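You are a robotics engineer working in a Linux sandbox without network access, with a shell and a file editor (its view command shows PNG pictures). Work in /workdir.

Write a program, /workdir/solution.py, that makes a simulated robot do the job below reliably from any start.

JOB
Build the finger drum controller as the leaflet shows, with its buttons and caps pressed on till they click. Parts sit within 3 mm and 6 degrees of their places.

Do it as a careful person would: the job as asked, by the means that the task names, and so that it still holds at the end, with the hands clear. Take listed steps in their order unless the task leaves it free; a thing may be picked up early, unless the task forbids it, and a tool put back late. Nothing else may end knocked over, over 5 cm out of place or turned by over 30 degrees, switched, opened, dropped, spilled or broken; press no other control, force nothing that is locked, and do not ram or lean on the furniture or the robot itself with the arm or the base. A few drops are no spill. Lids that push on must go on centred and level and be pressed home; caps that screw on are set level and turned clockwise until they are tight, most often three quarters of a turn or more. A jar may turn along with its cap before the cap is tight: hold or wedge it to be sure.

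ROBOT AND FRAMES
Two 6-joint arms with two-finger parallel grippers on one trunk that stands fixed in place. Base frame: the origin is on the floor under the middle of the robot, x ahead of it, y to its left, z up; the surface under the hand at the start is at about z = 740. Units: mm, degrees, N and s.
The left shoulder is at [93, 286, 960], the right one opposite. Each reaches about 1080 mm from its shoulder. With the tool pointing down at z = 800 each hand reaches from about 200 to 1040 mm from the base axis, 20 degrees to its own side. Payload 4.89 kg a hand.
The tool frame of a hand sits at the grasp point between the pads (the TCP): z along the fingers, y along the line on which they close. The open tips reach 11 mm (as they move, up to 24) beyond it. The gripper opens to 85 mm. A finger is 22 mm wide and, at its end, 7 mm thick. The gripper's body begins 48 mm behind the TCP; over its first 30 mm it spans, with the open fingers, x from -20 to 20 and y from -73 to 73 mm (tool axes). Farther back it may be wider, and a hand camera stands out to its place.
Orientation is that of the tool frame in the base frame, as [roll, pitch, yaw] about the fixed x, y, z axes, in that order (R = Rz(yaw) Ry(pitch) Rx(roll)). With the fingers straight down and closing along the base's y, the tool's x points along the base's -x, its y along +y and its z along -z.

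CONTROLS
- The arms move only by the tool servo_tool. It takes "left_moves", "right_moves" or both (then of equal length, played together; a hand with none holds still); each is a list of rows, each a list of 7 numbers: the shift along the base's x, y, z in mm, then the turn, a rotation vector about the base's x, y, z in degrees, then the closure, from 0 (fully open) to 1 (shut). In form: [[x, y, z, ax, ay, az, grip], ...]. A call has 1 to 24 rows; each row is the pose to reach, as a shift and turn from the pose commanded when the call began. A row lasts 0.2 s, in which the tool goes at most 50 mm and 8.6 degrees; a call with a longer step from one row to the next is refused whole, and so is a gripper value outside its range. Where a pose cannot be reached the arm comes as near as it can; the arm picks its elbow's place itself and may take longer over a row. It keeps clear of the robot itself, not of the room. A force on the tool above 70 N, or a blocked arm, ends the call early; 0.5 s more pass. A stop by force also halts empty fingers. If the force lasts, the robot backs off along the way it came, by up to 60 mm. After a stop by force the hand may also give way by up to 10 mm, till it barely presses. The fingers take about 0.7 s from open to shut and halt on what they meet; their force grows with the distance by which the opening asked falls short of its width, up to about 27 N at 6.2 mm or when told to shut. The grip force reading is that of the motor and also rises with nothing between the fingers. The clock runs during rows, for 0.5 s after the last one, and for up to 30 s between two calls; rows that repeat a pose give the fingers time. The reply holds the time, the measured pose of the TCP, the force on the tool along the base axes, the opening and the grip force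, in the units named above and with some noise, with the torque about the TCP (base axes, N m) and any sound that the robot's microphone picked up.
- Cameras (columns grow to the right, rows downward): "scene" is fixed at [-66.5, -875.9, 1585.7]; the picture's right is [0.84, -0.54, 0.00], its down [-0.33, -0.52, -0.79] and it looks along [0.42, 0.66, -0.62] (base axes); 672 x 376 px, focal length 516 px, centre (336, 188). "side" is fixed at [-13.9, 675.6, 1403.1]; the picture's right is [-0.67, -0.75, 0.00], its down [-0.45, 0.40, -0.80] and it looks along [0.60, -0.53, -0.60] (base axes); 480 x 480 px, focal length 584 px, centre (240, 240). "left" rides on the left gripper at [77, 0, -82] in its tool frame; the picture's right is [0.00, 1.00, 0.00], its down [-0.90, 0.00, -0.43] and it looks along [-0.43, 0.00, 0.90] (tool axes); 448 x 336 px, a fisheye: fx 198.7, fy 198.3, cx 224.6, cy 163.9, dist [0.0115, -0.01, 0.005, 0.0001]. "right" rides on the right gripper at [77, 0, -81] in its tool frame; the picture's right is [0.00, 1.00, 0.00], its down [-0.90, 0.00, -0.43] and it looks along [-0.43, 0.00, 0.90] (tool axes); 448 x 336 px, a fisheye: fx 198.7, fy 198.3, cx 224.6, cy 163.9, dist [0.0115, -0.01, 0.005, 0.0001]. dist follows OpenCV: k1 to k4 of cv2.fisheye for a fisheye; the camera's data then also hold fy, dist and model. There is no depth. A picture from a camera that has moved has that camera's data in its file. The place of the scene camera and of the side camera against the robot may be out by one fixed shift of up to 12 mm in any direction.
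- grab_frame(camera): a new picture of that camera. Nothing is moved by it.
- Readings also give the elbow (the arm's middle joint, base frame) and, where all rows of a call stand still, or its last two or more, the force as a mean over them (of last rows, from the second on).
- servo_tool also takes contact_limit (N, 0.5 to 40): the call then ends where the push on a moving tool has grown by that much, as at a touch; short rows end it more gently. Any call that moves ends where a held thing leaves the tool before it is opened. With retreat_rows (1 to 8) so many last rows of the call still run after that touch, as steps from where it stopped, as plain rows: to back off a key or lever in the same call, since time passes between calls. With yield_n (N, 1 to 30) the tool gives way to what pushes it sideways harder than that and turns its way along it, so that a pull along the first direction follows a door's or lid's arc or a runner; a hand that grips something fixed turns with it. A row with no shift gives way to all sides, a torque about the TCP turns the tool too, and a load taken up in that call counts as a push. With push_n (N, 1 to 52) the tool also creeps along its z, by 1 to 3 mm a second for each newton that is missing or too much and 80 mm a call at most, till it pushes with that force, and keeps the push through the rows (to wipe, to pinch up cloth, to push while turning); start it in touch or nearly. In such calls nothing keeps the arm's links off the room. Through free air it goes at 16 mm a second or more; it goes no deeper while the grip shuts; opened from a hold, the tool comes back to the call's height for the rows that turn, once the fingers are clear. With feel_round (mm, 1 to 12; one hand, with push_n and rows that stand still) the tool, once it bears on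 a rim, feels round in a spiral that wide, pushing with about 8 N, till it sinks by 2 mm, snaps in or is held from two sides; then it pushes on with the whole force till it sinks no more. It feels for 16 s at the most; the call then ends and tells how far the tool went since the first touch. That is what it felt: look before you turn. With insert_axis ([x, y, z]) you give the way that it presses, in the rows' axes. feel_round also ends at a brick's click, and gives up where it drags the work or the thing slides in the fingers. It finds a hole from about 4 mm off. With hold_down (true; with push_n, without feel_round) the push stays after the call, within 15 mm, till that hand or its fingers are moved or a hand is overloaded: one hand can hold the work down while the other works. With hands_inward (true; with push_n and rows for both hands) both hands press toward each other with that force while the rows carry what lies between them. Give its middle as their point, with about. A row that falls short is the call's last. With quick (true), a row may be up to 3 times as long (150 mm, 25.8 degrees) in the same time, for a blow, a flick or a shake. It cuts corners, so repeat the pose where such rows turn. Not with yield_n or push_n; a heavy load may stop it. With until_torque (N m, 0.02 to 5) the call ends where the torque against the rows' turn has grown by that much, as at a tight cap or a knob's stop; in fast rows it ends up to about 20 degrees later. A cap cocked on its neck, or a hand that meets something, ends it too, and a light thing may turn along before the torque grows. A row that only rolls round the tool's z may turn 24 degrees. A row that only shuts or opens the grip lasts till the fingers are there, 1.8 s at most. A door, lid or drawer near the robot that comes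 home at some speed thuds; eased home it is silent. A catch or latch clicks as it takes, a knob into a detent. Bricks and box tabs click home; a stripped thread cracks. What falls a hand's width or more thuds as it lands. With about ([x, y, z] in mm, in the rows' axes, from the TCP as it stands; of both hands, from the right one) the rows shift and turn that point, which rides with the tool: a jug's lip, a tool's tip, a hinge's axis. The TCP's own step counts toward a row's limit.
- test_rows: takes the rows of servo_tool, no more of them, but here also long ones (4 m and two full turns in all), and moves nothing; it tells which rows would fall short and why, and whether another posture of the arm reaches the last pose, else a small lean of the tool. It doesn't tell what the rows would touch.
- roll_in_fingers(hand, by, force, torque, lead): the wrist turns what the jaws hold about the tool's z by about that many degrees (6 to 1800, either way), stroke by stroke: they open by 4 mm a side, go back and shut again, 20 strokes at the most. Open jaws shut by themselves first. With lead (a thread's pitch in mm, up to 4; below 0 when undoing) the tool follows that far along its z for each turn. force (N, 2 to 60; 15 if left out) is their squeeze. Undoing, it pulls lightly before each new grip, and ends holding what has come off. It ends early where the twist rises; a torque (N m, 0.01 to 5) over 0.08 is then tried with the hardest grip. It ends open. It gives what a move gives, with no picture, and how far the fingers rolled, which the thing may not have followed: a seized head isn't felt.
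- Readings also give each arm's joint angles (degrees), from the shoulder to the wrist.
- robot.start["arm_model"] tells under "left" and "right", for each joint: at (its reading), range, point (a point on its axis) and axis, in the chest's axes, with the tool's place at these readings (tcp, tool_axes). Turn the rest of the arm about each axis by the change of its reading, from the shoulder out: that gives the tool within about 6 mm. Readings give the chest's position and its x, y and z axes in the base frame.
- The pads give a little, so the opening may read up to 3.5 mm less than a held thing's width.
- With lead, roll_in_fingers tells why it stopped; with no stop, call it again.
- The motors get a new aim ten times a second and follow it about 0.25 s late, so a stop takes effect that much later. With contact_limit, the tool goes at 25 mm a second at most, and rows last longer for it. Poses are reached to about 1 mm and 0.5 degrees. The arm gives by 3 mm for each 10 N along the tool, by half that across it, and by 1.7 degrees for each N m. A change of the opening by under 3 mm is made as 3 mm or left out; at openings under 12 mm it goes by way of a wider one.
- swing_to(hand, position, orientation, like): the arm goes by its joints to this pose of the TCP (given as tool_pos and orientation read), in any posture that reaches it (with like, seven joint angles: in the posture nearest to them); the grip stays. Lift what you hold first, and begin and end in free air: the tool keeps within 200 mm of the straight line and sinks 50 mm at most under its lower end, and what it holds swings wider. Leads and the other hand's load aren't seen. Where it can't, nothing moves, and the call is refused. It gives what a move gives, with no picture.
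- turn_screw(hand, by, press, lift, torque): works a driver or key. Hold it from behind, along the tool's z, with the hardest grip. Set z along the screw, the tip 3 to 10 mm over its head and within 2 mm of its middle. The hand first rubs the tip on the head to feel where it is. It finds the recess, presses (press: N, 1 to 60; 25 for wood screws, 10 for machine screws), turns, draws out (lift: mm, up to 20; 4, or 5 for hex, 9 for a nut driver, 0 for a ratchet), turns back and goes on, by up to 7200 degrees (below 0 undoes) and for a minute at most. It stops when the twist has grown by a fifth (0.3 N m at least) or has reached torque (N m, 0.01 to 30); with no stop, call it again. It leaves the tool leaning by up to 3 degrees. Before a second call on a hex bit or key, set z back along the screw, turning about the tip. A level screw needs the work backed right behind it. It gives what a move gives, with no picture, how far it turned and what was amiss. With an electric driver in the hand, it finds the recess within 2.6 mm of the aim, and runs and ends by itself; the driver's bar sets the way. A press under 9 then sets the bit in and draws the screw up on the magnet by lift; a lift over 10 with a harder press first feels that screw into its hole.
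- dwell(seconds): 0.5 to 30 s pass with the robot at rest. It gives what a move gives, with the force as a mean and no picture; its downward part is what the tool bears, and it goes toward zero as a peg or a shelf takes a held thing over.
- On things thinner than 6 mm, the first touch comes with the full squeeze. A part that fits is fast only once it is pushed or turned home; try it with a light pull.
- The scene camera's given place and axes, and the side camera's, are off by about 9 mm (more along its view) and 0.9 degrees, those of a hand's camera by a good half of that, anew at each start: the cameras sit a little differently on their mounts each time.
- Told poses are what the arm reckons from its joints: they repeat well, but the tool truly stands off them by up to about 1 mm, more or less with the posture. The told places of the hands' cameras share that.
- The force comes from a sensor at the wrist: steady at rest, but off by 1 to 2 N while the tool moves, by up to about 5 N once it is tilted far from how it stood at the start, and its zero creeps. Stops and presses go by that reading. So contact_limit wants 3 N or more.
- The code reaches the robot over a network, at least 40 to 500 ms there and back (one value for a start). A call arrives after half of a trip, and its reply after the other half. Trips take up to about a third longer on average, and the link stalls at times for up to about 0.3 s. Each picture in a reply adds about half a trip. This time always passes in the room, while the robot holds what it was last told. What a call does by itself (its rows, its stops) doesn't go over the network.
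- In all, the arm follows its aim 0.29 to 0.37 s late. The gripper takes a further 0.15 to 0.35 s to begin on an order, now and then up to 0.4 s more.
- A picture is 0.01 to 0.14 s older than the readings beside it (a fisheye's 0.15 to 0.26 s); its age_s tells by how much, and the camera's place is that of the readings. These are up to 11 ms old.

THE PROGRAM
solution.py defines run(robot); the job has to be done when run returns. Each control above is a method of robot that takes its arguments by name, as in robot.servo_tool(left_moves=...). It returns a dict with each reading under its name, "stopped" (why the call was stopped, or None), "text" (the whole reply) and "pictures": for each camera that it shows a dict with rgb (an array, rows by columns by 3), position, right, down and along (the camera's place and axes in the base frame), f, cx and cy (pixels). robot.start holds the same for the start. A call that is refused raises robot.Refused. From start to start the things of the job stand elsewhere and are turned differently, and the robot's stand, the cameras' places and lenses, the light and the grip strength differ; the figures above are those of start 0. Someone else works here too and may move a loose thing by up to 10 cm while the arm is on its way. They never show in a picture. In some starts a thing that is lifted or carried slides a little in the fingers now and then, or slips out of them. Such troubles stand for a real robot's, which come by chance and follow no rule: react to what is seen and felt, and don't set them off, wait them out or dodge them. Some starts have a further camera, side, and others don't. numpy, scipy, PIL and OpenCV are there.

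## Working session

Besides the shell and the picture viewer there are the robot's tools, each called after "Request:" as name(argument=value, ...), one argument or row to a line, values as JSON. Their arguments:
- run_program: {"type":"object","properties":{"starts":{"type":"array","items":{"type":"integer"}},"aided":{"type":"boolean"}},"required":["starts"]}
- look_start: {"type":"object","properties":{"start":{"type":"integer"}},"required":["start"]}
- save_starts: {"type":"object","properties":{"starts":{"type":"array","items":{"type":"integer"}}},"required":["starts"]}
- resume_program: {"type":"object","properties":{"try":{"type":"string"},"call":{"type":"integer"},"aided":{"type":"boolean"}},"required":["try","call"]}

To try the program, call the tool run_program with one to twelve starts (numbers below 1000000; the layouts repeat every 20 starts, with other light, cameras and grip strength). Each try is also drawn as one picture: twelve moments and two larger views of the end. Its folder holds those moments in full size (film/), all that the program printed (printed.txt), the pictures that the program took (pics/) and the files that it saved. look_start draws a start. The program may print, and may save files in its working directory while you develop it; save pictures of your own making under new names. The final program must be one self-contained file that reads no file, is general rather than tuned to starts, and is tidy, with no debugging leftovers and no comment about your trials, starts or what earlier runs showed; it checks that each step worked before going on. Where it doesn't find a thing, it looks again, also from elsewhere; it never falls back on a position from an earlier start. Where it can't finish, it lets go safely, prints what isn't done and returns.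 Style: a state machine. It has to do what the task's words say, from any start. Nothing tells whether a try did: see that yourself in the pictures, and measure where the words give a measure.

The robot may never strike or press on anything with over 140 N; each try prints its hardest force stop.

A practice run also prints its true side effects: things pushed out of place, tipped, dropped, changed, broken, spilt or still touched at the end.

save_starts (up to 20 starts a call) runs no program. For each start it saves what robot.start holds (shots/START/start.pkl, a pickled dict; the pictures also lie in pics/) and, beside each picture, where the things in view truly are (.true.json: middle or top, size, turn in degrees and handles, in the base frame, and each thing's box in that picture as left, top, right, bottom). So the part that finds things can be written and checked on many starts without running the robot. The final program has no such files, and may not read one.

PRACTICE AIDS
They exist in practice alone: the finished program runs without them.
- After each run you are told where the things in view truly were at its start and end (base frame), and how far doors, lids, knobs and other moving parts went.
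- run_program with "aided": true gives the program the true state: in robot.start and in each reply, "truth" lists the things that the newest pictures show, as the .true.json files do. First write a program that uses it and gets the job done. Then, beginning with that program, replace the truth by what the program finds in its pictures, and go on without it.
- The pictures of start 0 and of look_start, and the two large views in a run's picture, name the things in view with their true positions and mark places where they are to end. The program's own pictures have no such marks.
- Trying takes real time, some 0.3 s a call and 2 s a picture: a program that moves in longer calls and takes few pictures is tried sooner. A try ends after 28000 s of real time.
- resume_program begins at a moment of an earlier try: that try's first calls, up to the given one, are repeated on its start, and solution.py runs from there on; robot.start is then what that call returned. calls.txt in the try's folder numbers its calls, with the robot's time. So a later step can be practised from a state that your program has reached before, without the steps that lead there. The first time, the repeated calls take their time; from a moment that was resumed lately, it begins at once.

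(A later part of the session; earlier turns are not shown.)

```bash
cd /workdir; cat src/p2.py
```

```text
# ---------------------------------------------------------------- what stands on the table

@dataclass(eq=False)
class Part:
    model: Model
    pose: Pose

    @property
    def points(self):
        return self.pose(self.model.points)

    @property
    def upright(self):
        return tilt_of(self.pose.R) < 1


class Relief:
    """The height of whatever stands at each place, on a grid of 1 mm."""
    CORNER, SIZE = np.array([-200, -1000]), (1500, 2100)

    def __init__(self, ground):
        self.heights = np.full(self.SIZE, ground, np.float32)
        self.ground = ground

    def raised(self, height):
        """The same, as if things of this height stood everywhere."""
        relief = copy(self)
        relief.ground += height
        return relief

    def add(self, points, margin=2):
        cells = np.round(points[:, :2] - self.CORNER).astype(np.int32)
        low, high = np.maximum(cells.min(0) - margin, 0), cells.max(0) + margin + 1
        window = self.heights[low[0]:high[0], low[1]:high[1]]
        if window.size:
            mask = np.zeros(window.shape, np.uint8)
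            outline = cv2.convexHull(np.ascontiguousarray((cells - low)[:, ::-1], np.int32))
            cv2.fillConvexPoly(mask, outline, 1)
            cv2.polylines(mask, [outline], True, 1, 2 * margin - 1)
            np.maximum(window, mask * np.float32(points[:, 2].max()), out=window)

    def at(self, points):
        cells = np.clip(np.round(points[..., :2] - self.CORNER).astype(int), 0, np.array(self.SIZE) - 1)
        return np.maximum(self.heights[cells[..., 0], cells[..., 1]], self.ground)

    def clearance(self, points):
        return float((points[:, 2] - self.at(points)).min())


class Bench:
    """Where things are, as last seen."""

    def __init__(self):
        self.board_z = NOMINAL_TABLE + BOARD_HEIGHT
        self.board = self.rails = None
        self.large = {}  # model: pose
        self.loose, self.mounted = [], []

    def relief(self, without=None):
        table = self.board_z - BOARD_HEIGHT
        relief = Relief(table)
        if self.board:
            relief.add(self.board(BOARD.points))
            # Tall things stand beside the table, and the leaflet leans back behind the board.
            for side in (-1, 1):
                relief.add(self.board(slab(side * 780, 130, 295, 280, 85)))
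            for rise in range(0, 200, 20):
                relief.add(self.board(slab(0, 470 + rise, 480, 300, 1.9 * rise + 25)))
        if self.rails:
            relief.add(self.rails(slab(0, 0, 110, 90, -3)))
        for model, pose in self.large.items():
            if model is CASE and PANEL in self.inside:
                for wall in [slab(x, 0, 5, 81, 0) for x in (-110, 110)] + [slab(0, y, 115, 2, 0) for y in (-79, 79)]:
                    relief.add(pose(wall))
            elif model is not without:
                relief.add(pose(model.points))
            if model is PANEL and model is not without:
                relief.add(pose(slab(0, 25, 40, 4, 14)))
            if model is CIRCUIT and model is not without:
                for x, y in ENCODERS + [FADER]:
                    relief.add(pose(drum(x, y, 3, 32.5)), 1)
        for part in self.loose + self.mounted:
            if part is not without:
                relief.add(part.points)
        return relief

    @property
    def inside(self):
        """The flat parts that lie within the case."""
        return [model for model in SHEETS if model in self.large and self.covers(CASE, self.large[model].p, -60)]

    def place(self, model, pose):
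        """Notes a large part's pose; the case takes along what is in it."""
        if model is CASE and model in self.large:
            change = pose @ self.large[CASE].inverse()
            self.large.update({sheet: change @ self.large[sheet] for sheet in self.inside})
            for part in self.mounted:
                part.pose = change @ part.pose
        self.large[model] = pose

    def edges(self, model):
        """A large part's edges that show at this stage of the work."""
        if model is PANEL:
            empty = [hole for hole in BUTTON_HOLES if not self.taken(self.large[PANEL]([*hole, 0]), 20)]
            outline = ("grey", 8, PANEL not in self.inside, PANEL.edges[0][3])
            return [outline] + [("grey", 8, True, hole_edge(hole)) for hole in empty]
        return model.edges + POST_EDGES * (model is CASE and not self.inside)

    def covers(self, model, points, margin):
        pose = self.board if model is BOARD else self.large.get(model)
        if pose is None:
            return np.zeros(np.shape(points)[:-1], bool)
        return (abs(pose.inverse()(points)[..., :2]) < model.points[:, :2].max(0) + margin).all(-1)

    def supports(self, point, doubt):
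        """The heights that a small part near this point may stand on."""
        if self.covers(CASE, point, 0) and PANEL in self.inside:
            return [self.large[PANEL].p[2] + dz for dz in PANEL_SUPPORTS]
        return ([self.board_z] * bool(self.covers(BOARD, point, doubt))
                + [self.board_z - BOARD_HEIGHT] * (not self.covers(BOARD, point, -doubt)))

    def recognise(self, model, views, point):
        """The way of resting that fits best for a small part near a point."""
        matcher = Matcher(model, views, point, 14, 1.0)
        found = [(z, matcher.match(rot(0, 0, yaw) @ R, z + height))
                 for z in self.supports(point, 16) for R, height, yaws in model.rests for yaw in yaws]
        return best_of([match for z, match in found if z in self.supports(match.pose.p, 2)] or [found[0][1]])

    def sightings(self, view, centre, radius, on_panel):
        """Places in a picture where a small part may be."""
        step = 1.5
        centre = np.r_[centre[:2], (self.large[PANEL].p[2] if on_panel else self.board_z - 4) + 12]
        if on_panel:
            fixed = [slab(0, 25, 40, 4, 0, 14)] + [drum(x, y, 3.5, 0, 12) for x, y in ENCODERS + [FADER]]
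            view = view.without(*map(self.large[PANEL], fixed), *[part.points for part in self.mounted])
        rgb, valid = view.overhead(centre, radius + 20, step)
        ticks = (np.arange(len(rgb)) - len(rgb) // 2) * step
        points = centre + np.stack([*np.meshgrid(ticks, ticks), np.zeros(valid.shape)], -1)
        local = self.board.inverse()(points)
        sight = view.camera.p - points
        usable = ((valid > 0.9) & (abs(local[..., 0]) < 470) & (local[..., 1] > -400) & (local[..., 1] < 185)
                  & (norm(sight[..., :2], axis=-1) < 1.1 * sight[..., 2]))
        if on_panel:
            usable &= self.covers(CASE, points, 0)
        else:
            for model, pose in self.large.items():
                for rise in (0, max(pose.p[2] - centre[2], 0)):
                    usable &= ~self.covers(model, points + sight * rise / sight[..., 2:], 4)
        found, coloured = [], np.zeros(valid.shape, bool)
        for model in SMALL_PARTS[:-1]:
            mask = ndimage.binary_opening((colour_share(rgb, model.colour) > 0.5) & usable, np.ones((4, 4)))
            coloured |= mask
            labels, count = ndimage.label(ndimage.binary_dilation(mask, iterations=4))
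            for label in range(1, count + 1):
                blob = mask & (labels == label)
                if blob.sum() * step ** 2 > 70:
                    found.append((model, points[blob].mean(0)))
        # A silver cap has no colour: it shows as a patch with edges in all directions.
        strength, direction = edge_field(np.log(blur(rgb.mean(2), 0.8) + 10))
        usable &= ~ndimage.binary_dilation(coloured, iterations=7)
        strength = np.tanh(strength / 0.05) ** 2 * usable[..., None]
        busy = blur(strength, 5) - norm(blur(strength * direction, 5), axis=-1)
        peaks = (busy == ndimage.maximum_filter(busy, 13)) & (busy > 0.3) & usable
        found += [(ENCODER_CAP, point) for point in points[peaks]]
        return [(model, point) for model, point in found if norm((point - centre)[:2]) < radius]

    def scan(self, views, centre, radius, renew=0):
        """Adds the loose parts seen within a circle; those known within the smaller one have to be seen anew."""
        def close_views(point):
            cube = point + slab(0, 0, 10, 10, 0)
            seeing = sorted((view for view in views if view.sees(cube) == 1), key=lambda v: norm(v.camera.p - point))
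            return [view for view in seeing[:4] if norm(view.camera.p - point) < 1.5 * norm(seeing[0].camera.p - point)]

        renewed = [part for part in self.loose if norm((part.pose.p - centre)[:2]) < renew and close_views(part.pose.p)]
        self.loose = [part for part in self.loose if part not in renewed]
        guesses = [(part.model, part.pose.p) for part in renewed]
        guesses += [guess for view in views for guess in self.sightings(view, centre, radius, False)]
        if PANEL in self.inside and self.covers(CASE, centre, 25):
            guesses += [guess for view in views for guess in self.sightings(view, centre, radius, True)]
        tried = []
        for model, point in sorted(guesses, key=lambda guess: guess[0] is ENCODER_CAP):
            seeing = close_views(point)
            if not seeing or self.taken(point, 14) or any(m is model and norm((p - point)[:2]) < 8 for m, p in tried):
                continue
            tried.append((model, point))
            match = self.recognise(model, seeing, point)
            if (match.quality > model.least_quality and not self.taken(match.pose.p, 14)
                    and abs(self.board.inverse()(match.pose.p)[0]) < 460):
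                log("   found", model.name, match.pose.p.round(), tilt_of(match.pose.R), match.quality, len(seeing))
                self.loose.append(Part(model, match.pose))

    def taken(self, point, radius):
        return any(norm((part.pose.p - point)[:2]) < radius for part in self.loose + self.mounted)


# ---------------------------------------------------------------- an arm

class Arm:
    GIVE = 0.3  # mm for each N along the tool

    def __init__(self, robot, side):
        self.robot, self.side, self.reading = robot, side, robot.start
        self.aim, self.closure = self.tool, 0.0
        self.mount = Mount(self.tool.inverse() @ camera_pose(robot.start["pictures"][side]))
        self.camera_places = []
        self.load = None  # the held part, with its pose in the tool's frame
        self.clicks = 0
        model = robot.start["arm_model"][side]
        joints = np.array(model["point"])[[0, 1, 3, 4, 5, 6]]
        across = np.array(model["axis"][1])
        flat = joints - np.outer(joints @ across, across)
        self.base = joints[0] @ np.array(robot.start["chest axes"]) + robot.start["chest position"]
        self.span = norm(flat[2] - flat[1]) + norm(flat[3] - flat[2])
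        self.wrist_link = abs((joints[5] - joints[4]) @ model["axis"][5])
        self.hand_length = abs((model["tcp"] - joints[4]) @ model["axis"][6])
        self.offset, self.forearm_offset = (joints[5] - joints[0]) @ across, (joints[3] - joints[4]) @ across

    @property
    def tool(self):
        angles = self.reading[self.side + "_orientation"]
        return Pose(np.array(self.reading[self.side + "_tool_pos"], float),
                    Rotation.from_euler("xyz", angles, degrees=True).as_matrix())

    @property
    def opening(self):
        return self.reading[self.side + "_opening"]

    @property
    def lift(self):
        return self.reading[self.side + "_wrist_force"][2]

    def posture(self, pose):
        """How far a pose is from the joints' ends, the yaw by the way the wrist gets there, and the wrist's joints."""
        wrist = pose.p - self.hand_length * pose.R[:, 2]
        out = wrist - self.base
        bearing = heading(out) - np.degrees(np.arcsin(np.clip(self.offset / norm(out[:2]), -1, 1)))
        across = rot(0, 0, bearing)[:, 1]
        ahead = np.cross(pose.R[:, 2], across)
        inner = wrist - self.wrist_link * unit(ahead)
        stretch = norm(inner - self.base - self.offset * across)
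        roll = np.degrees(np.arctan2(-pose.R[:, 0] @ across, pose.R[:, 1] @ across))
        slack = min(self.span - 8 - stretch, 2 * (166 - abs(roll)), 300 * (norm(ahead) - 0.35), stretch - 170)
        return slack, bearing + roll, np.array([wrist, inner, inner + self.forearm_offset * across])

    def slack(self, pose):
        return self.posture(pose)[0]

    def clearance(self, pose, relief, opening):
        """The least height of the hand and the wrist over what stands under them."""
        housing = np.vstack([drum(0, 0, 65, -30, count=8), drum(0, 0, 30, -65, count=6)])
        joints = (self.posture(pose)[2][:, None] + housing).reshape(-1, 3)
        return min(relief.clearance(pose(hand_points(round(opening)))), relief.clearance(joints) - 10)

    def play(self, poses, **options):
        """One call. Tells whether it ended at a touch."""
        rows = [[*map(float, pose.p - self.aim.p), *map(float, rotvec(pose.R @ self.aim.R.T)), self.closure]
                for pose in poses]
        lift, moved = self.lift, norm(poses[-1].p - self.aim.p)
        self.reading = self.robot.servo_tool(**{self.side + "_moves": rows}, **options)
        self.aim, stopped = poses[-1], self.reading["stopped"]
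        self.clicks += any(word in line for line in self.reading["text"].splitlines() if "heard" in line
                           for word in ("snap", "click"))
        error = np.r_[self.tool.p - self.aim.p, rotvec(self.tool.R @ self.aim.R.T)]
        if "feel_round" in options:
            self.aim = self.aim.shifted(error[:3] - UP * self.GIVE * max(self.lift - lift, 0))
        elif stopped and "contact_limit" in options and norm(error[:2]) < 3:
            self.aim = self.aim.shifted(UP * (error[2] - self.GIVE * max(self.lift - lift, 0)))
        elif stopped or any("out of reach" in key for key in self.reading):
            self.aim = self.tool
            raise Fault(f"the {self.side} arm's move ended early: {stopped or 'out of reach'}")
        elif len(poses) > 2 and poses[-1] is poses[-2] and moved > 5 and not options:
            self.aim = self.aim.nudged(error * (0.2 if norm(error) < 2 else 1))
        return bool(stopped)

    def line(self, start, end):
        """Poses along a straight way, with the turn going round the side that the wrist allows."""
        ends = []
        for pose in (start, end):
            yaw, pitch, roll = Rotation.from_matrix(pose.R @ down(0)).as_euler("ZYX", degrees=True)
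            near = self.posture(pose)[1]
            ends.append(np.r_[pose.p, near + wrap(yaw - near), -pitch, roll])
        way = ends[1] - ends[0]
        count = int(max(norm(way[:3]) / (30 if self.load else 45), (norm(way[3:5]) + abs(way[5])) / 8)) + 1
        return [Pose(x[:3], down(*x[3:])) for x in ends[0] + way * np.arange(1, count + 1)[:, None] / count]

    def follow(self, poses):
        poses = poses + poses[-1:] * 2
        while poses:
            count = len(poses) if len(poses) <= 22 else 18
            self.play(poses[:count])
            poses = poses[count:]

    def move(self, pose):
        self.follow(self.line(self.aim, pose))

    def rise(self, height):
        self.move(self.aim.shifted(UP * height))

    def route(self, start, end, relief, opening):
        """A way up, across and down that is within reach and clear of everything, or None."""
        relief = relief.raised(BOARD_HEIGHT + 27)  # a part may have been moved into the way
        for rise, back in product((0, 12, 25, 50, 80, 120), (0, 70)):
            tops = [Pose(np.r_[pose.p[:2], max(pose.p[2], min(start.p[2], end.p[2]) + rise)], pose.R)
                    for pose in (start, end)]
            across = self.line(*tops)
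            if back:
                middle = across[len(across) // 2]
                pull = back * unit((self.base - middle.p) * [1, 0, 0])
                corners = [tops[0], tops[0].shifted(pull), tops[1].shifted(pull), tops[1]]
                across = [pose for a, b in zip(corners, corners[1:]) for pose in self.line(a, b)]
            checked = [tops[0]] + across
            checked += [Pose((a.p + b.p) / 2, a.R) for a, b in zip(checked, across)]
            carried = self.load.pose(outline_of(self.load.model)) if self.load else np.zeros((1, 3))
            if all(self.slack(pose) > -4 and self.clearance(pose, relief, opening) > 6
                   and relief.clearance(pose(carried)) > 6 for pose in checked):
                up = self.line(start, tops[0]) + [tops[0]] if tops[0].p[2] > start.p[2] else []
                return up + across + ([tops[1]] + self.line(tops[1], end) if tops[1].p[2] > end.p[2] else [])
        return None

    def travel(self, end, relief, opening=None):
        way = self.route(self.aim, end, relief, max(opening or 0, self.opening))
        if way is None:
            raise Fault(f"no clear way for the {self.side} arm")
        if opening is not None:
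            self.closure = 1 - opening / 85
        self.follow(way)

    def lower(self, z, limit=4, rate=1.0):
        """Straight down till it touches, to z at the most. Tells whether it touched."""
        while self.aim.p[2] > z + 0.7:
            depth = min(self.aim.p[2] - z, 24 * rate)
            count = int(np.ceil(depth / rate - 1e-6))
            if self.play([self.aim.shifted(-UP * depth * (i + 1) / count) for i in range(count)], contact_limit=limit):
                return True
        return False

    def feel_in(self, width, force):
        self.play([self.aim] * 8, push_n=force, feel_round=width, insert_axis=[0, 0, -1])

    def grip(self, opening):
        self.closure = 1 - opening / 85
        self.play([self.aim])

    def holds(self, width):
        return width - 4 < self.opening < width + 2.5

    def picture(self):
        picture = self.robot.grab_frame(camera=self.side)["pictures"][self.side]
        self.camera_places.append(self.tool.inverse()(picture["position"]))
        self.mount.place = Pose(np.mean(self.camera_places, 0), self.mount.place.R)
        view = View(picture, self.mount, self.opening)
        self.aim = view.tool
        return view

    def look(self, target, distance, relief, yaw=0, lean=0, roll=0):
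        """A picture of a point, from as near to the asked side as the arm can get."""
        for more, turn in product((0, 10, -15, 20, -30, 30, 45), (1, 0.75, 0.5, 0)):
            home = heading(target - self.base)
            R = down(home + wrap(yaw - home) * turn, min(lean + more, 25), roll)
            for further in (0, 40, 80):
                pose = Pose(target - R @ (CAMERA_PLACE + CAMERA_AXIS * (distance + further)), R)
                if (self.slack(pose) > 0 and self.clearance(pose, relief, 85) > 8
                        and self.route(self.aim, pose, relief, 85)):
                    self.travel(pose, relief, 85)
                    return self.picture()
        raise Fault(f"the {self.side} arm finds no place to look from")


@lru_cache(maxsize=None)
def outline_of(model):
    """Points of a carried part to test against what stands under it."""
    if model in SHEETS:
        return surface_points([[(-x, x) for x in model.points[:, :2].max(0)] + [(-3, -3)]], 12)
    return model.points
```

```bash
cd /workdir; sed -n 1,400p src/p3.py
```

```text
# ---------------------------------------------------------------- how to take a small part

# The tool's pose on the part, the width between the pads, the opening on the way there, and what speaks against it.
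Grasp = namedtuple("Grasp", "pose width opening cost")


def pads_at(point, R, bite, width):
    """The tool's pose that has this point between the pads, that far behind their tips."""
    return Pose(point - R[:, 2] * (tip_reach(width) - bite), R)


def closing_lines(part):
    """The directions, about level, along which the fingers can close on a part; with its width and where they bear."""
    R = part.pose.R
    for axis, width, patch in part.model.pinches:
        if axis is not None:
            lines = [R[:, axis]]
        elif abs(R[2, 2]) > 0.99:
            lines = [rot(0, 0, yaw)[:, 1] for yaw in range(0, 180, 15)]
        else:
            lines = [unit(np.cross(R[:, 2], UP))]
        yield from ((sign * line, width, part.pose(patch)) for line in lines for sign in (1, -1) if abs(line[2]) < 0.6)


def righting(part, R):
    """How far a hand that takes a part at this orientation can right it, and at which lean it then sets it down.

    Rank 0 is upright, 1 onto its side, and 2 just to another place.
    """
    x, y, z = part.pose.R[:, 2] @ R
    upright = np.degrees(np.arctan2(-x, -z))
    if abs(y) < 0.3 and -68 < upright < 30:
        return 0, upright
    if abs(y) < 0.3 and tilt_of(part.pose.R) > 135 and -68 < upright + 90 < 0:
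        return 1, upright + 90
    return 2, lean_of(R)


def lean_of(R):
    return np.degrees(np.arcsin(-R[2, 0]))


def room_under(pose, width, part, R):
    """How much higher than a held part the hand ends, once it is turned to this orientation."""
    return (hand_points(width) @ R[2]).min() - (pose.inverse()(part.points) @ R[2]).min()


def grasps(arm, part, relief, leans, turning=False):
    """For each way to close and each lean, the firmest grasp that the arm reaches with the hand clear of things."""
    for (line, width, patch), lean in product(closing_lines(part), leans):
        R = down(heading(line) - 90)
        R = swing(R[:, 1], line) @ R @ rot(0, -lean, 0)
        middle = patch.mean(0)
        if arm.slack(pads_at(middle, R, 0, width).shifted(45 * UP)) < 0:
            continue
        attitudes = [R, down(0, righting(part, R)[1])] if turning else [R]
        x, _, z = ((patch - middle) @ R).T
        options = []
        for side, bite in product(range(-8, 9, 2), np.arange(6, -6.1, -1)):
            borne = (abs(x - side) < 9.5) & (z < bite - 1.4)
            if borne.sum() >= 4:
                pose = pads_at(middle + side * R[:, 0], R, bite, width)
                room = min(room_under(pose, width, part, attitude) for attitude in attitudes)
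                if room > 1.3:
                    options.append((30 * (1 - borne.mean()) + abs(side) + 2 * max(4 - room, 0), pose))
        for cost, pose in sorted(options, key=lambda option: option[0]):
            gaps = (gap for gap in (14, 8, 5) if arm.clearance(pose, relief, width + gap) > 1.2)
            if arm.clearance(pose, relief, width) > 1.2 and (gap := next(gaps, 0)):
                yield Grasp(pose, width, width + gap, cost + 2 * (14 - gap) + strain(arm, pose))
                break


def strain(arm, pose):
    """Speaks for poses well within reach, with the camera on the robot's side."""
    slack, yaw, _ = arm.posture(pose)
    return max(20 - slack, 0) + abs(yaw - heading(pose.p - arm.base) / 2) / 15


def tip_of(R):
    """The point of the shut fingertips that presses, from the TCP; and how much lower their lowest edge is."""
    side = -np.sign(R[2, 0]) * (abs(R[2, 0]) > 0.02)
    point = R @ [8 * side, 0, tip_reach(0)]
    return np.r_[point[:2], point[2] - 3 * abs(R[2, 0])]


# ---------------------------------------------------------------- the job

class State(Enum):
    FIND_KIT = auto()
    CALIBRATE = auto()
    FIND_BOARD = auto()
    SEARCH = auto()
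    FIND_CASE = auto()
    NEXT_STEP = auto()
    TAKE_SHEET = auto()
    SEAT_SHEET = auto()
    CHECK_SHEET = auto()
    INSPECT = auto()
    TURN_OVER = auto()
    TAKE_PART = auto()
    INSERT = auto()
    PRESS = auto()
    CHECK_ALL = auto()
    RECOVER = auto()
    GIVE_UP = auto()
    FINISH = auto()
    END = auto()


class Builder:
    FAULTS_PER_STEP, TURNS_PER_STEP = 6, 8

    def __init__(self, robot):
        self.robot, self.bench = robot, Bench()
        self.left, self.right = Arm(robot, "left"), Arm(robot, "right")
        self.arm = self.right
        self.todo = list(STEPS)
        self.faults, self.turns = Counter(), Counter()
        self.calibrated, self.parked = set(), set()
        self.part = self.grasp = self.place = self.lost_at = None
        self.laid_out = {}  # where each flat part last lay level, clear of the case
        self.setbacks = []  # where small parts were not found or not taken
        self.search_due = self.case_due = False

    def run(self):
        state = State.FIND_KIT
        while state is not State.END:
            try:
                state = getattr(self, state.name.lower())()
            except (Fault, self.robot.Refused, np.linalg.LinAlgError) as fault:
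                print(f"{state.name}: {fault}")
                self.faults[len(self.todo)] += 1
                if state in (State.GIVE_UP, State.FINISH):
                    state = State.END
                else:
                    state = State.RECOVER if self.faults[len(self.todo)] < self.FAULTS_PER_STEP else State.GIVE_UP
        if self.todo:
            print("Not done:", ", ".join(step.model.name for step in self.todo))
        else:
            print("The controller is built.")

    # -------- shared by the states

    @property
    def step(self):
        return self.todo[0]

    @property
    def doubt(self):
        """How often the present step has gone wrong."""
        return self.faults[len(self.todo)]

    def park(self, arm):
        if arm not in self.parked:
            arm.travel(Pose(np.array([400, 1.2 * arm.base[1], 1000]), down(0)), self.bench.relief(), 85)
            self.parked.add(arm)

    def use(self, arm):
        self.park(self.left if arm is self.right else self.right)
        self.parked.discard(arm)
        self.arm = arm
        return arm

    def nearest_arms(self, point):
        return sorted((self.left, self.right), key=lambda arm: norm(point - arm.base) - 60 * (arm is self.arm))

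    def look_round(self, target, distance, sides, lean=0):
        relief = self.bench.relief()
        home = heading(target - self.arm.base) / 2
        return [self.arm.look(target, distance, relief, home + side, lean) for side in sides]

    def seek(self, arm, model, z):
        """Finds a large part roughly, looking from one place after another."""
        self.use(arm)
        known = self.bench.large.get(model)
        inward = -np.sign(arm.base[1])
        places = [(600, arm.base[1] + inward * y) for y in (200, 380, 20)] + [(450, arm.base[1] + inward * 250)]
        for x, y in ([np.minimum(known.p[:2] - [90, 0], [620, 2000])] if known else []) + places:
            arm.travel(Pose(np.array([x, y, 960.0]), down(0, 10)), self.bench.relief(), 85)
            view = arm.picture()
            match = locate(model, [view], level(x + 70, y, z), 270, range(0, 360, 6))
            log("seek", model.name, match.pose.p, match.pose.yaw, match.quality)
            if match.quality > 0.33:
                self.bench.place(model, match.pose)
                return
        raise Fault(f"the {model.name} is not in sight")

    def look_down_on(self, model, distance=200):
        return self.look_round(self.bench.large[model].p, distance, (-50, 10) if self.doubt % 2 else (0, 50), -20)

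    def measure_case(self, views):
        """Finds the case near where it was; once it is covered, by what lies in it."""
        bench, guess = self.bench, self.bench.large[CASE]
        edges, spread = bench.edges(CASE), (5, 5, 1, 0.003, 0.003, 3)
        pose, agreeing = fit_edges(edges, views, guess, spread, (6, 3, 2, 2))
        if agreeing < 0.7 or norm(pose.p - guess.p) > 3 or not bench.inside:
            face = ([CASE] + bench.inside)[-1]
            rough = locate(face, views, level(*bench.large[face].p, guess.yaw), 140, range(0, 360, 6)).pose
            reversed_by_sight = face is not CASE and abs(wrap(rough.yaw - guess.yaw)) > 90
            rough = level(*rough.p[:2], guess.p[2], rough.yaw + 180 * reversed_by_sight)
            pose, agreeing = fit_edges(edges, views, rough, spread, (6, 3, 2, 2))
        log("measure case", pose.p, pose.yaw, tilt_of(pose.R), agreeing)
        if agreeing < 0.5:
            if not bench.inside:
                self.seek(self.arm, CASE, guess.p[2])
            raise Fault("the case was not where it had been")
        bench.place(CASE, pose)

    def measure_sheet(self, model, views):
        """Finds a flat part near where it was, lying level or leaning on something."""
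        bench, guess = self.bench, self.bench.large[model]

        def fit(pose):
            return fit_edges(bench.edges(model), views, pose, (8, 8, 10, 5, 5, 4), (6, 4, 2, 2))

        pose, agreeing = fit(guess)
        if agreeing < 0.7 or norm(pose.p - guess.p) > 3:
            rough = locate(model, views, level(*guess.p[:2], bench.board_z + 18, guess.yaw), 170, range(0, 360, 6),
                           (-12, 12)).pose
            pose, agreeing = fit(rough)
            if agreeing < 0.8:
                fits = [(pose, agreeing)] + [fit(start) for start in locate_leaning(model, views, rough)]
                pose, agreeing = max(fits, key=lambda found: found[1])
        log("measure", model.name, pose.p, pose.yaw, tilt_of(pose.R), agreeing)
        if agreeing < 0.5:
            self.seek(self.arm, model, guess.p[2])
            raise Fault(f"the {model.name} was not where it had been")
        bench.large[model] = pose
        return pose

    def close_on(self, model, grasp, part_pose):
        """Down onto a part, shut, and up with it."""
        arm = self.arm
        if arm.lower(grasp.pose.p[2], limit=5, rate=2) and arm.tool.p[2] > grasp.pose.p[2] + 2:
            raise Fault(f"the fingers met something over the {model.name}")
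        arm.grip(0)
        if not arm.holds(grasp.width):
            raise Fault(f"the fingers closed to {arm.opening} mm, not on the {model.name}")
        arm.load = Part(model, arm.tool.inverse() @ part_pose)
        self.bench.large.pop(model, None)
        self.bench.loose = [part for part in self.bench.loose if part is not self.part]
        log("hold", arm.load.pose.p, arm.opening)
        self.grasp = grasp
        arm.rise(45)
        self.check_hold()

    def check_hold(self):
        if not self.arm.holds(self.grasp.width):
            raise Fault(f"the {self.arm.load.model.name} is no longer held as it was taken")

    def let_go(self, opening, rise=45):
        self.arm.grip(opening)
        self.arm.load = None
        self.arm.rise(rise)

    # -------- getting to know the table

    def find_kit(self):
        z = self.bench.board_z
        for arm, model, height in ((self.left, PANEL, SHEETS[PANEL].laid_out), (self.right, CASE, CASE_HEIGHT),
                                   (self.right, CIRCUIT, SHEETS[CIRCUIT].laid_out)):
            if model not in self.bench.large:
                self.seek(arm, model, z + height)
        return State.CALIBRATE

    def calibrate(self):
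        """Each hand's camera is calibrated on a flat part; a light touch on that part gives its true height."""
        for arm, model in ((self.right, CIRCUIT), (self.left, PANEL)):
            if arm in self.calibrated:
                continue
            self.use(arm)
            guess, relief = self.bench.large.pop(model), self.bench.relief()
            relief.add(guess(model.points) + 35 * UP)
            sides = ((0, -25, 0, 175), (0, 10, 0, 230), (90, -10, 0, 190), (0, -10, 20, 190), (-90, -10, 0, 190))
            views = [arm.look(guess.p, distance, relief, yaw, lean, roll) for yaw, lean, roll, distance in sides]
            offset, pose, agreeing = calibrate(model, views, guess, 10)
            log("calibrate", offset, pose.p, pose.yaw, agreeing)
            if agreeing < 0.7:
                raise Fault(f"the pictures of the {model.name} do not agree")
            spot = pose(SHEETS[model].bare) + tip_reach(0) * UP
            arm.travel(Pose(spot + 45 * UP, down(0)), relief, 0)
            arm.move(Pose(spot + 7 * UP, down(0)))
            if not arm.lower(spot[2] - 6):
                raise Fault(f"the {model.name} is not felt where it is seen")
            felt = level(*pose.p[:2], arm.tool.p[2] - tip_reach(0), pose.yaw)
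            arm.rise(55)
            if abs(felt.p[2] - pose.p[2]) > 4:
                raise Fault(f"the {model.name} is felt at another height than it is seen")
            arm.mount.offset, self.bench.large[model], agreeing = calibrate(model, views, felt, 0.05)
            log("calibrate", arm.mount.offset, felt.p, agreeing)
            self.calibrated.add(arm)
        self.laid_out = {model: self.bench.large[model] for model in SHEETS}
        self.bench.rails = self.bench.large[PANEL]
        self.bench.board_z = np.mean([self.bench.large[model].p[2] - SHEETS[model].laid_out for model in SHEETS])
        case = self.bench.large[CASE]
        self.bench.large[CASE] = level(*case.p[:2], self.bench.board_z + CASE_HEIGHT, case.yaw)
        return State.FIND_BOARD

    def look_along(self, board, row, columns=(370, 220, 70)):
        """Pictures along the project board, this far behind its middle line."""
        views = []
        for arm in sorted((self.left, self.right), key=lambda arm: arm is not self.arm):
            self.use(arm)
            views += [arm.look(board([-np.sign(arm.base[1]) * x, row, 0]), 260, self.bench.relief(), 0, -15)
                      for x in columns]
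        return views

    def find_board(self):
        bench = self.bench
        ends = [bench.large[model].p for model in (PANEL, CIRCUIT)]
        guess = level(*np.mean(ends, 0)[:2], bench.board_z, heading(ends[1] - ends[0])) @ level(0, -47, 0)
        views = self.look_along(guess, -150 + 40 * (self.doubt % 3))
        matcher = Matcher(BOARD, views, guess.p, 70, 3)
        best = best_of(matcher.match(rot(0, 0, yaw) @ guess.R, bench.board_z) for yaw in range(-15, 16, 3))
        best = matcher.polish(best, [(0, 0, 1.5, 0)])
        log("board", best.pose.p, best.pose.yaw, best.quality)
        if best.quality < 0.02:
            raise Fault("the project board's edges are not in sight")
        bench.board = best.pose
        bench.scan(views, bench.board([0, -110, 0]), 560)
        return State.SEARCH

    def setbacks_at(self, part):
        return sum(norm((part.pose.p - point)[:2]) < 12 for point in self.setbacks)

    def missing(self):
        """The small parts that are still needed and not in sight."""
        return (Counter(step.model for step in self.todo if step.model not in SHEETS)
                - Counter(part.model for part in self.bench.loose if self.setbacks_at(part) < 2))

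    def search(self):
        """Looks for small parts, from one place after another, till none is missing."""
        bench, odd = self.bench, self.doubt % 2
        lost_at, self.lost_at, self.search_due = self.lost_at, None, False
        for point in ([lost_at, bench.large[CASE].p] if lost_at is not None else []):
            if self.missing():
                self.use(self.nearest_arms(point)[0])
                bench.scan(self.look_round(point, 210, (-50, 50, 135 - 270 * odd), -5), point, 190)
        for row in (30, -140, -260):
            if self.missing():
                views = self.look_along(bench.board, row + 30 * odd, (410, 270, 130, 0) if odd else (370, 220, 70))
                bench.scan(views, bench.board([0, -110, 0]), 560)
        if self.missing():
            case = bench.large[CASE].p
            self.use(self.nearest_arms(case)[0])
            bench.scan(self.look_round(case, 190, (-110, -35, 35, 110), 5), case, 190)
        log("search", *[f"\n   {p.model.name} {p.pose.p.round()} {tilt_of(p.pose.R):.0f}" for p in bench.loose])
        return State.NEXT_STEP

    def find_case(self):
        self.use(self.nearest_arms(self.bench.large[CASE].p)[0])
        self.measure_case(self.look_down_on(CASE, 240))
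        self.case_due = False
        return State.NEXT_STEP

    def next_step(self):
        if len(self.calibrated) < 2:
            return State.FIND_KIT
        if self.bench.board is None:
            return State.FIND_BOARD
        if self.case_due:
            return State.FIND_CASE
        if self.search_due:
            return State.SEARCH
        if not self.todo:
            return State.CHECK_ALL
        return State.TAKE_SHEET if self.step.model in SHEETS else State.INSPECT

    # -------- circuit board and top panel

    def sheet_home(self, model):
        case = self.bench.large[CASE]
        return case @ level(0, 0, SHEETS[model].home)

    def sheet_grasp(self, arm, model):
        """The best grasp on a flat part with which this arm also reaches its place in the case, or None."""
        sheet, pose, home = SHEETS[model], self.bench.large[model], self.sheet_home(model)
        options = []
        for yaw, lean in product((0, 180), (0, 10, -10, 20, -20)):
            hold = pads_at(np.array(sheet.grip, float) + UP * abs(lean) / 5, down(yaw, lean), 0, sheet.width)
            ends = [(pose @ hold).shifted(60 * UP), (home @ hold).shifted(60 * UP)]
            if min(arm.slack(end) for end in ends) > 0:
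                cost = abs(lean) * 2 + sum(strain(arm, end) for end in ends)
                options.append(Grasp(hold, sheet.width, sheet.width + 16, cost))
        return min(options, key=lambda grasp: grasp.cost, default=None)

    def take_sheet(self):
        model, bench = self.step.model, self.bench
        arms = [arm for arm in self.nearest_arms(bench.large[model].p) if self.sheet_grasp(arm, model)]
        if not arms:
            raise Fault(f"no arm reaches both the {model.name} and the case")
        arm = self.use(arms[0])
        pose = self.measure_sheet(model, self.look_down_on(model))
        if self.seated(model, pose):
            return State.CHECK_SHEET
        if not bench.covers(CASE, pose(outline_of(model)), 0).any():
            self.measure_case(self.look_down_on(CASE))
            if tilt_of(pose.R) < 1.5:
```

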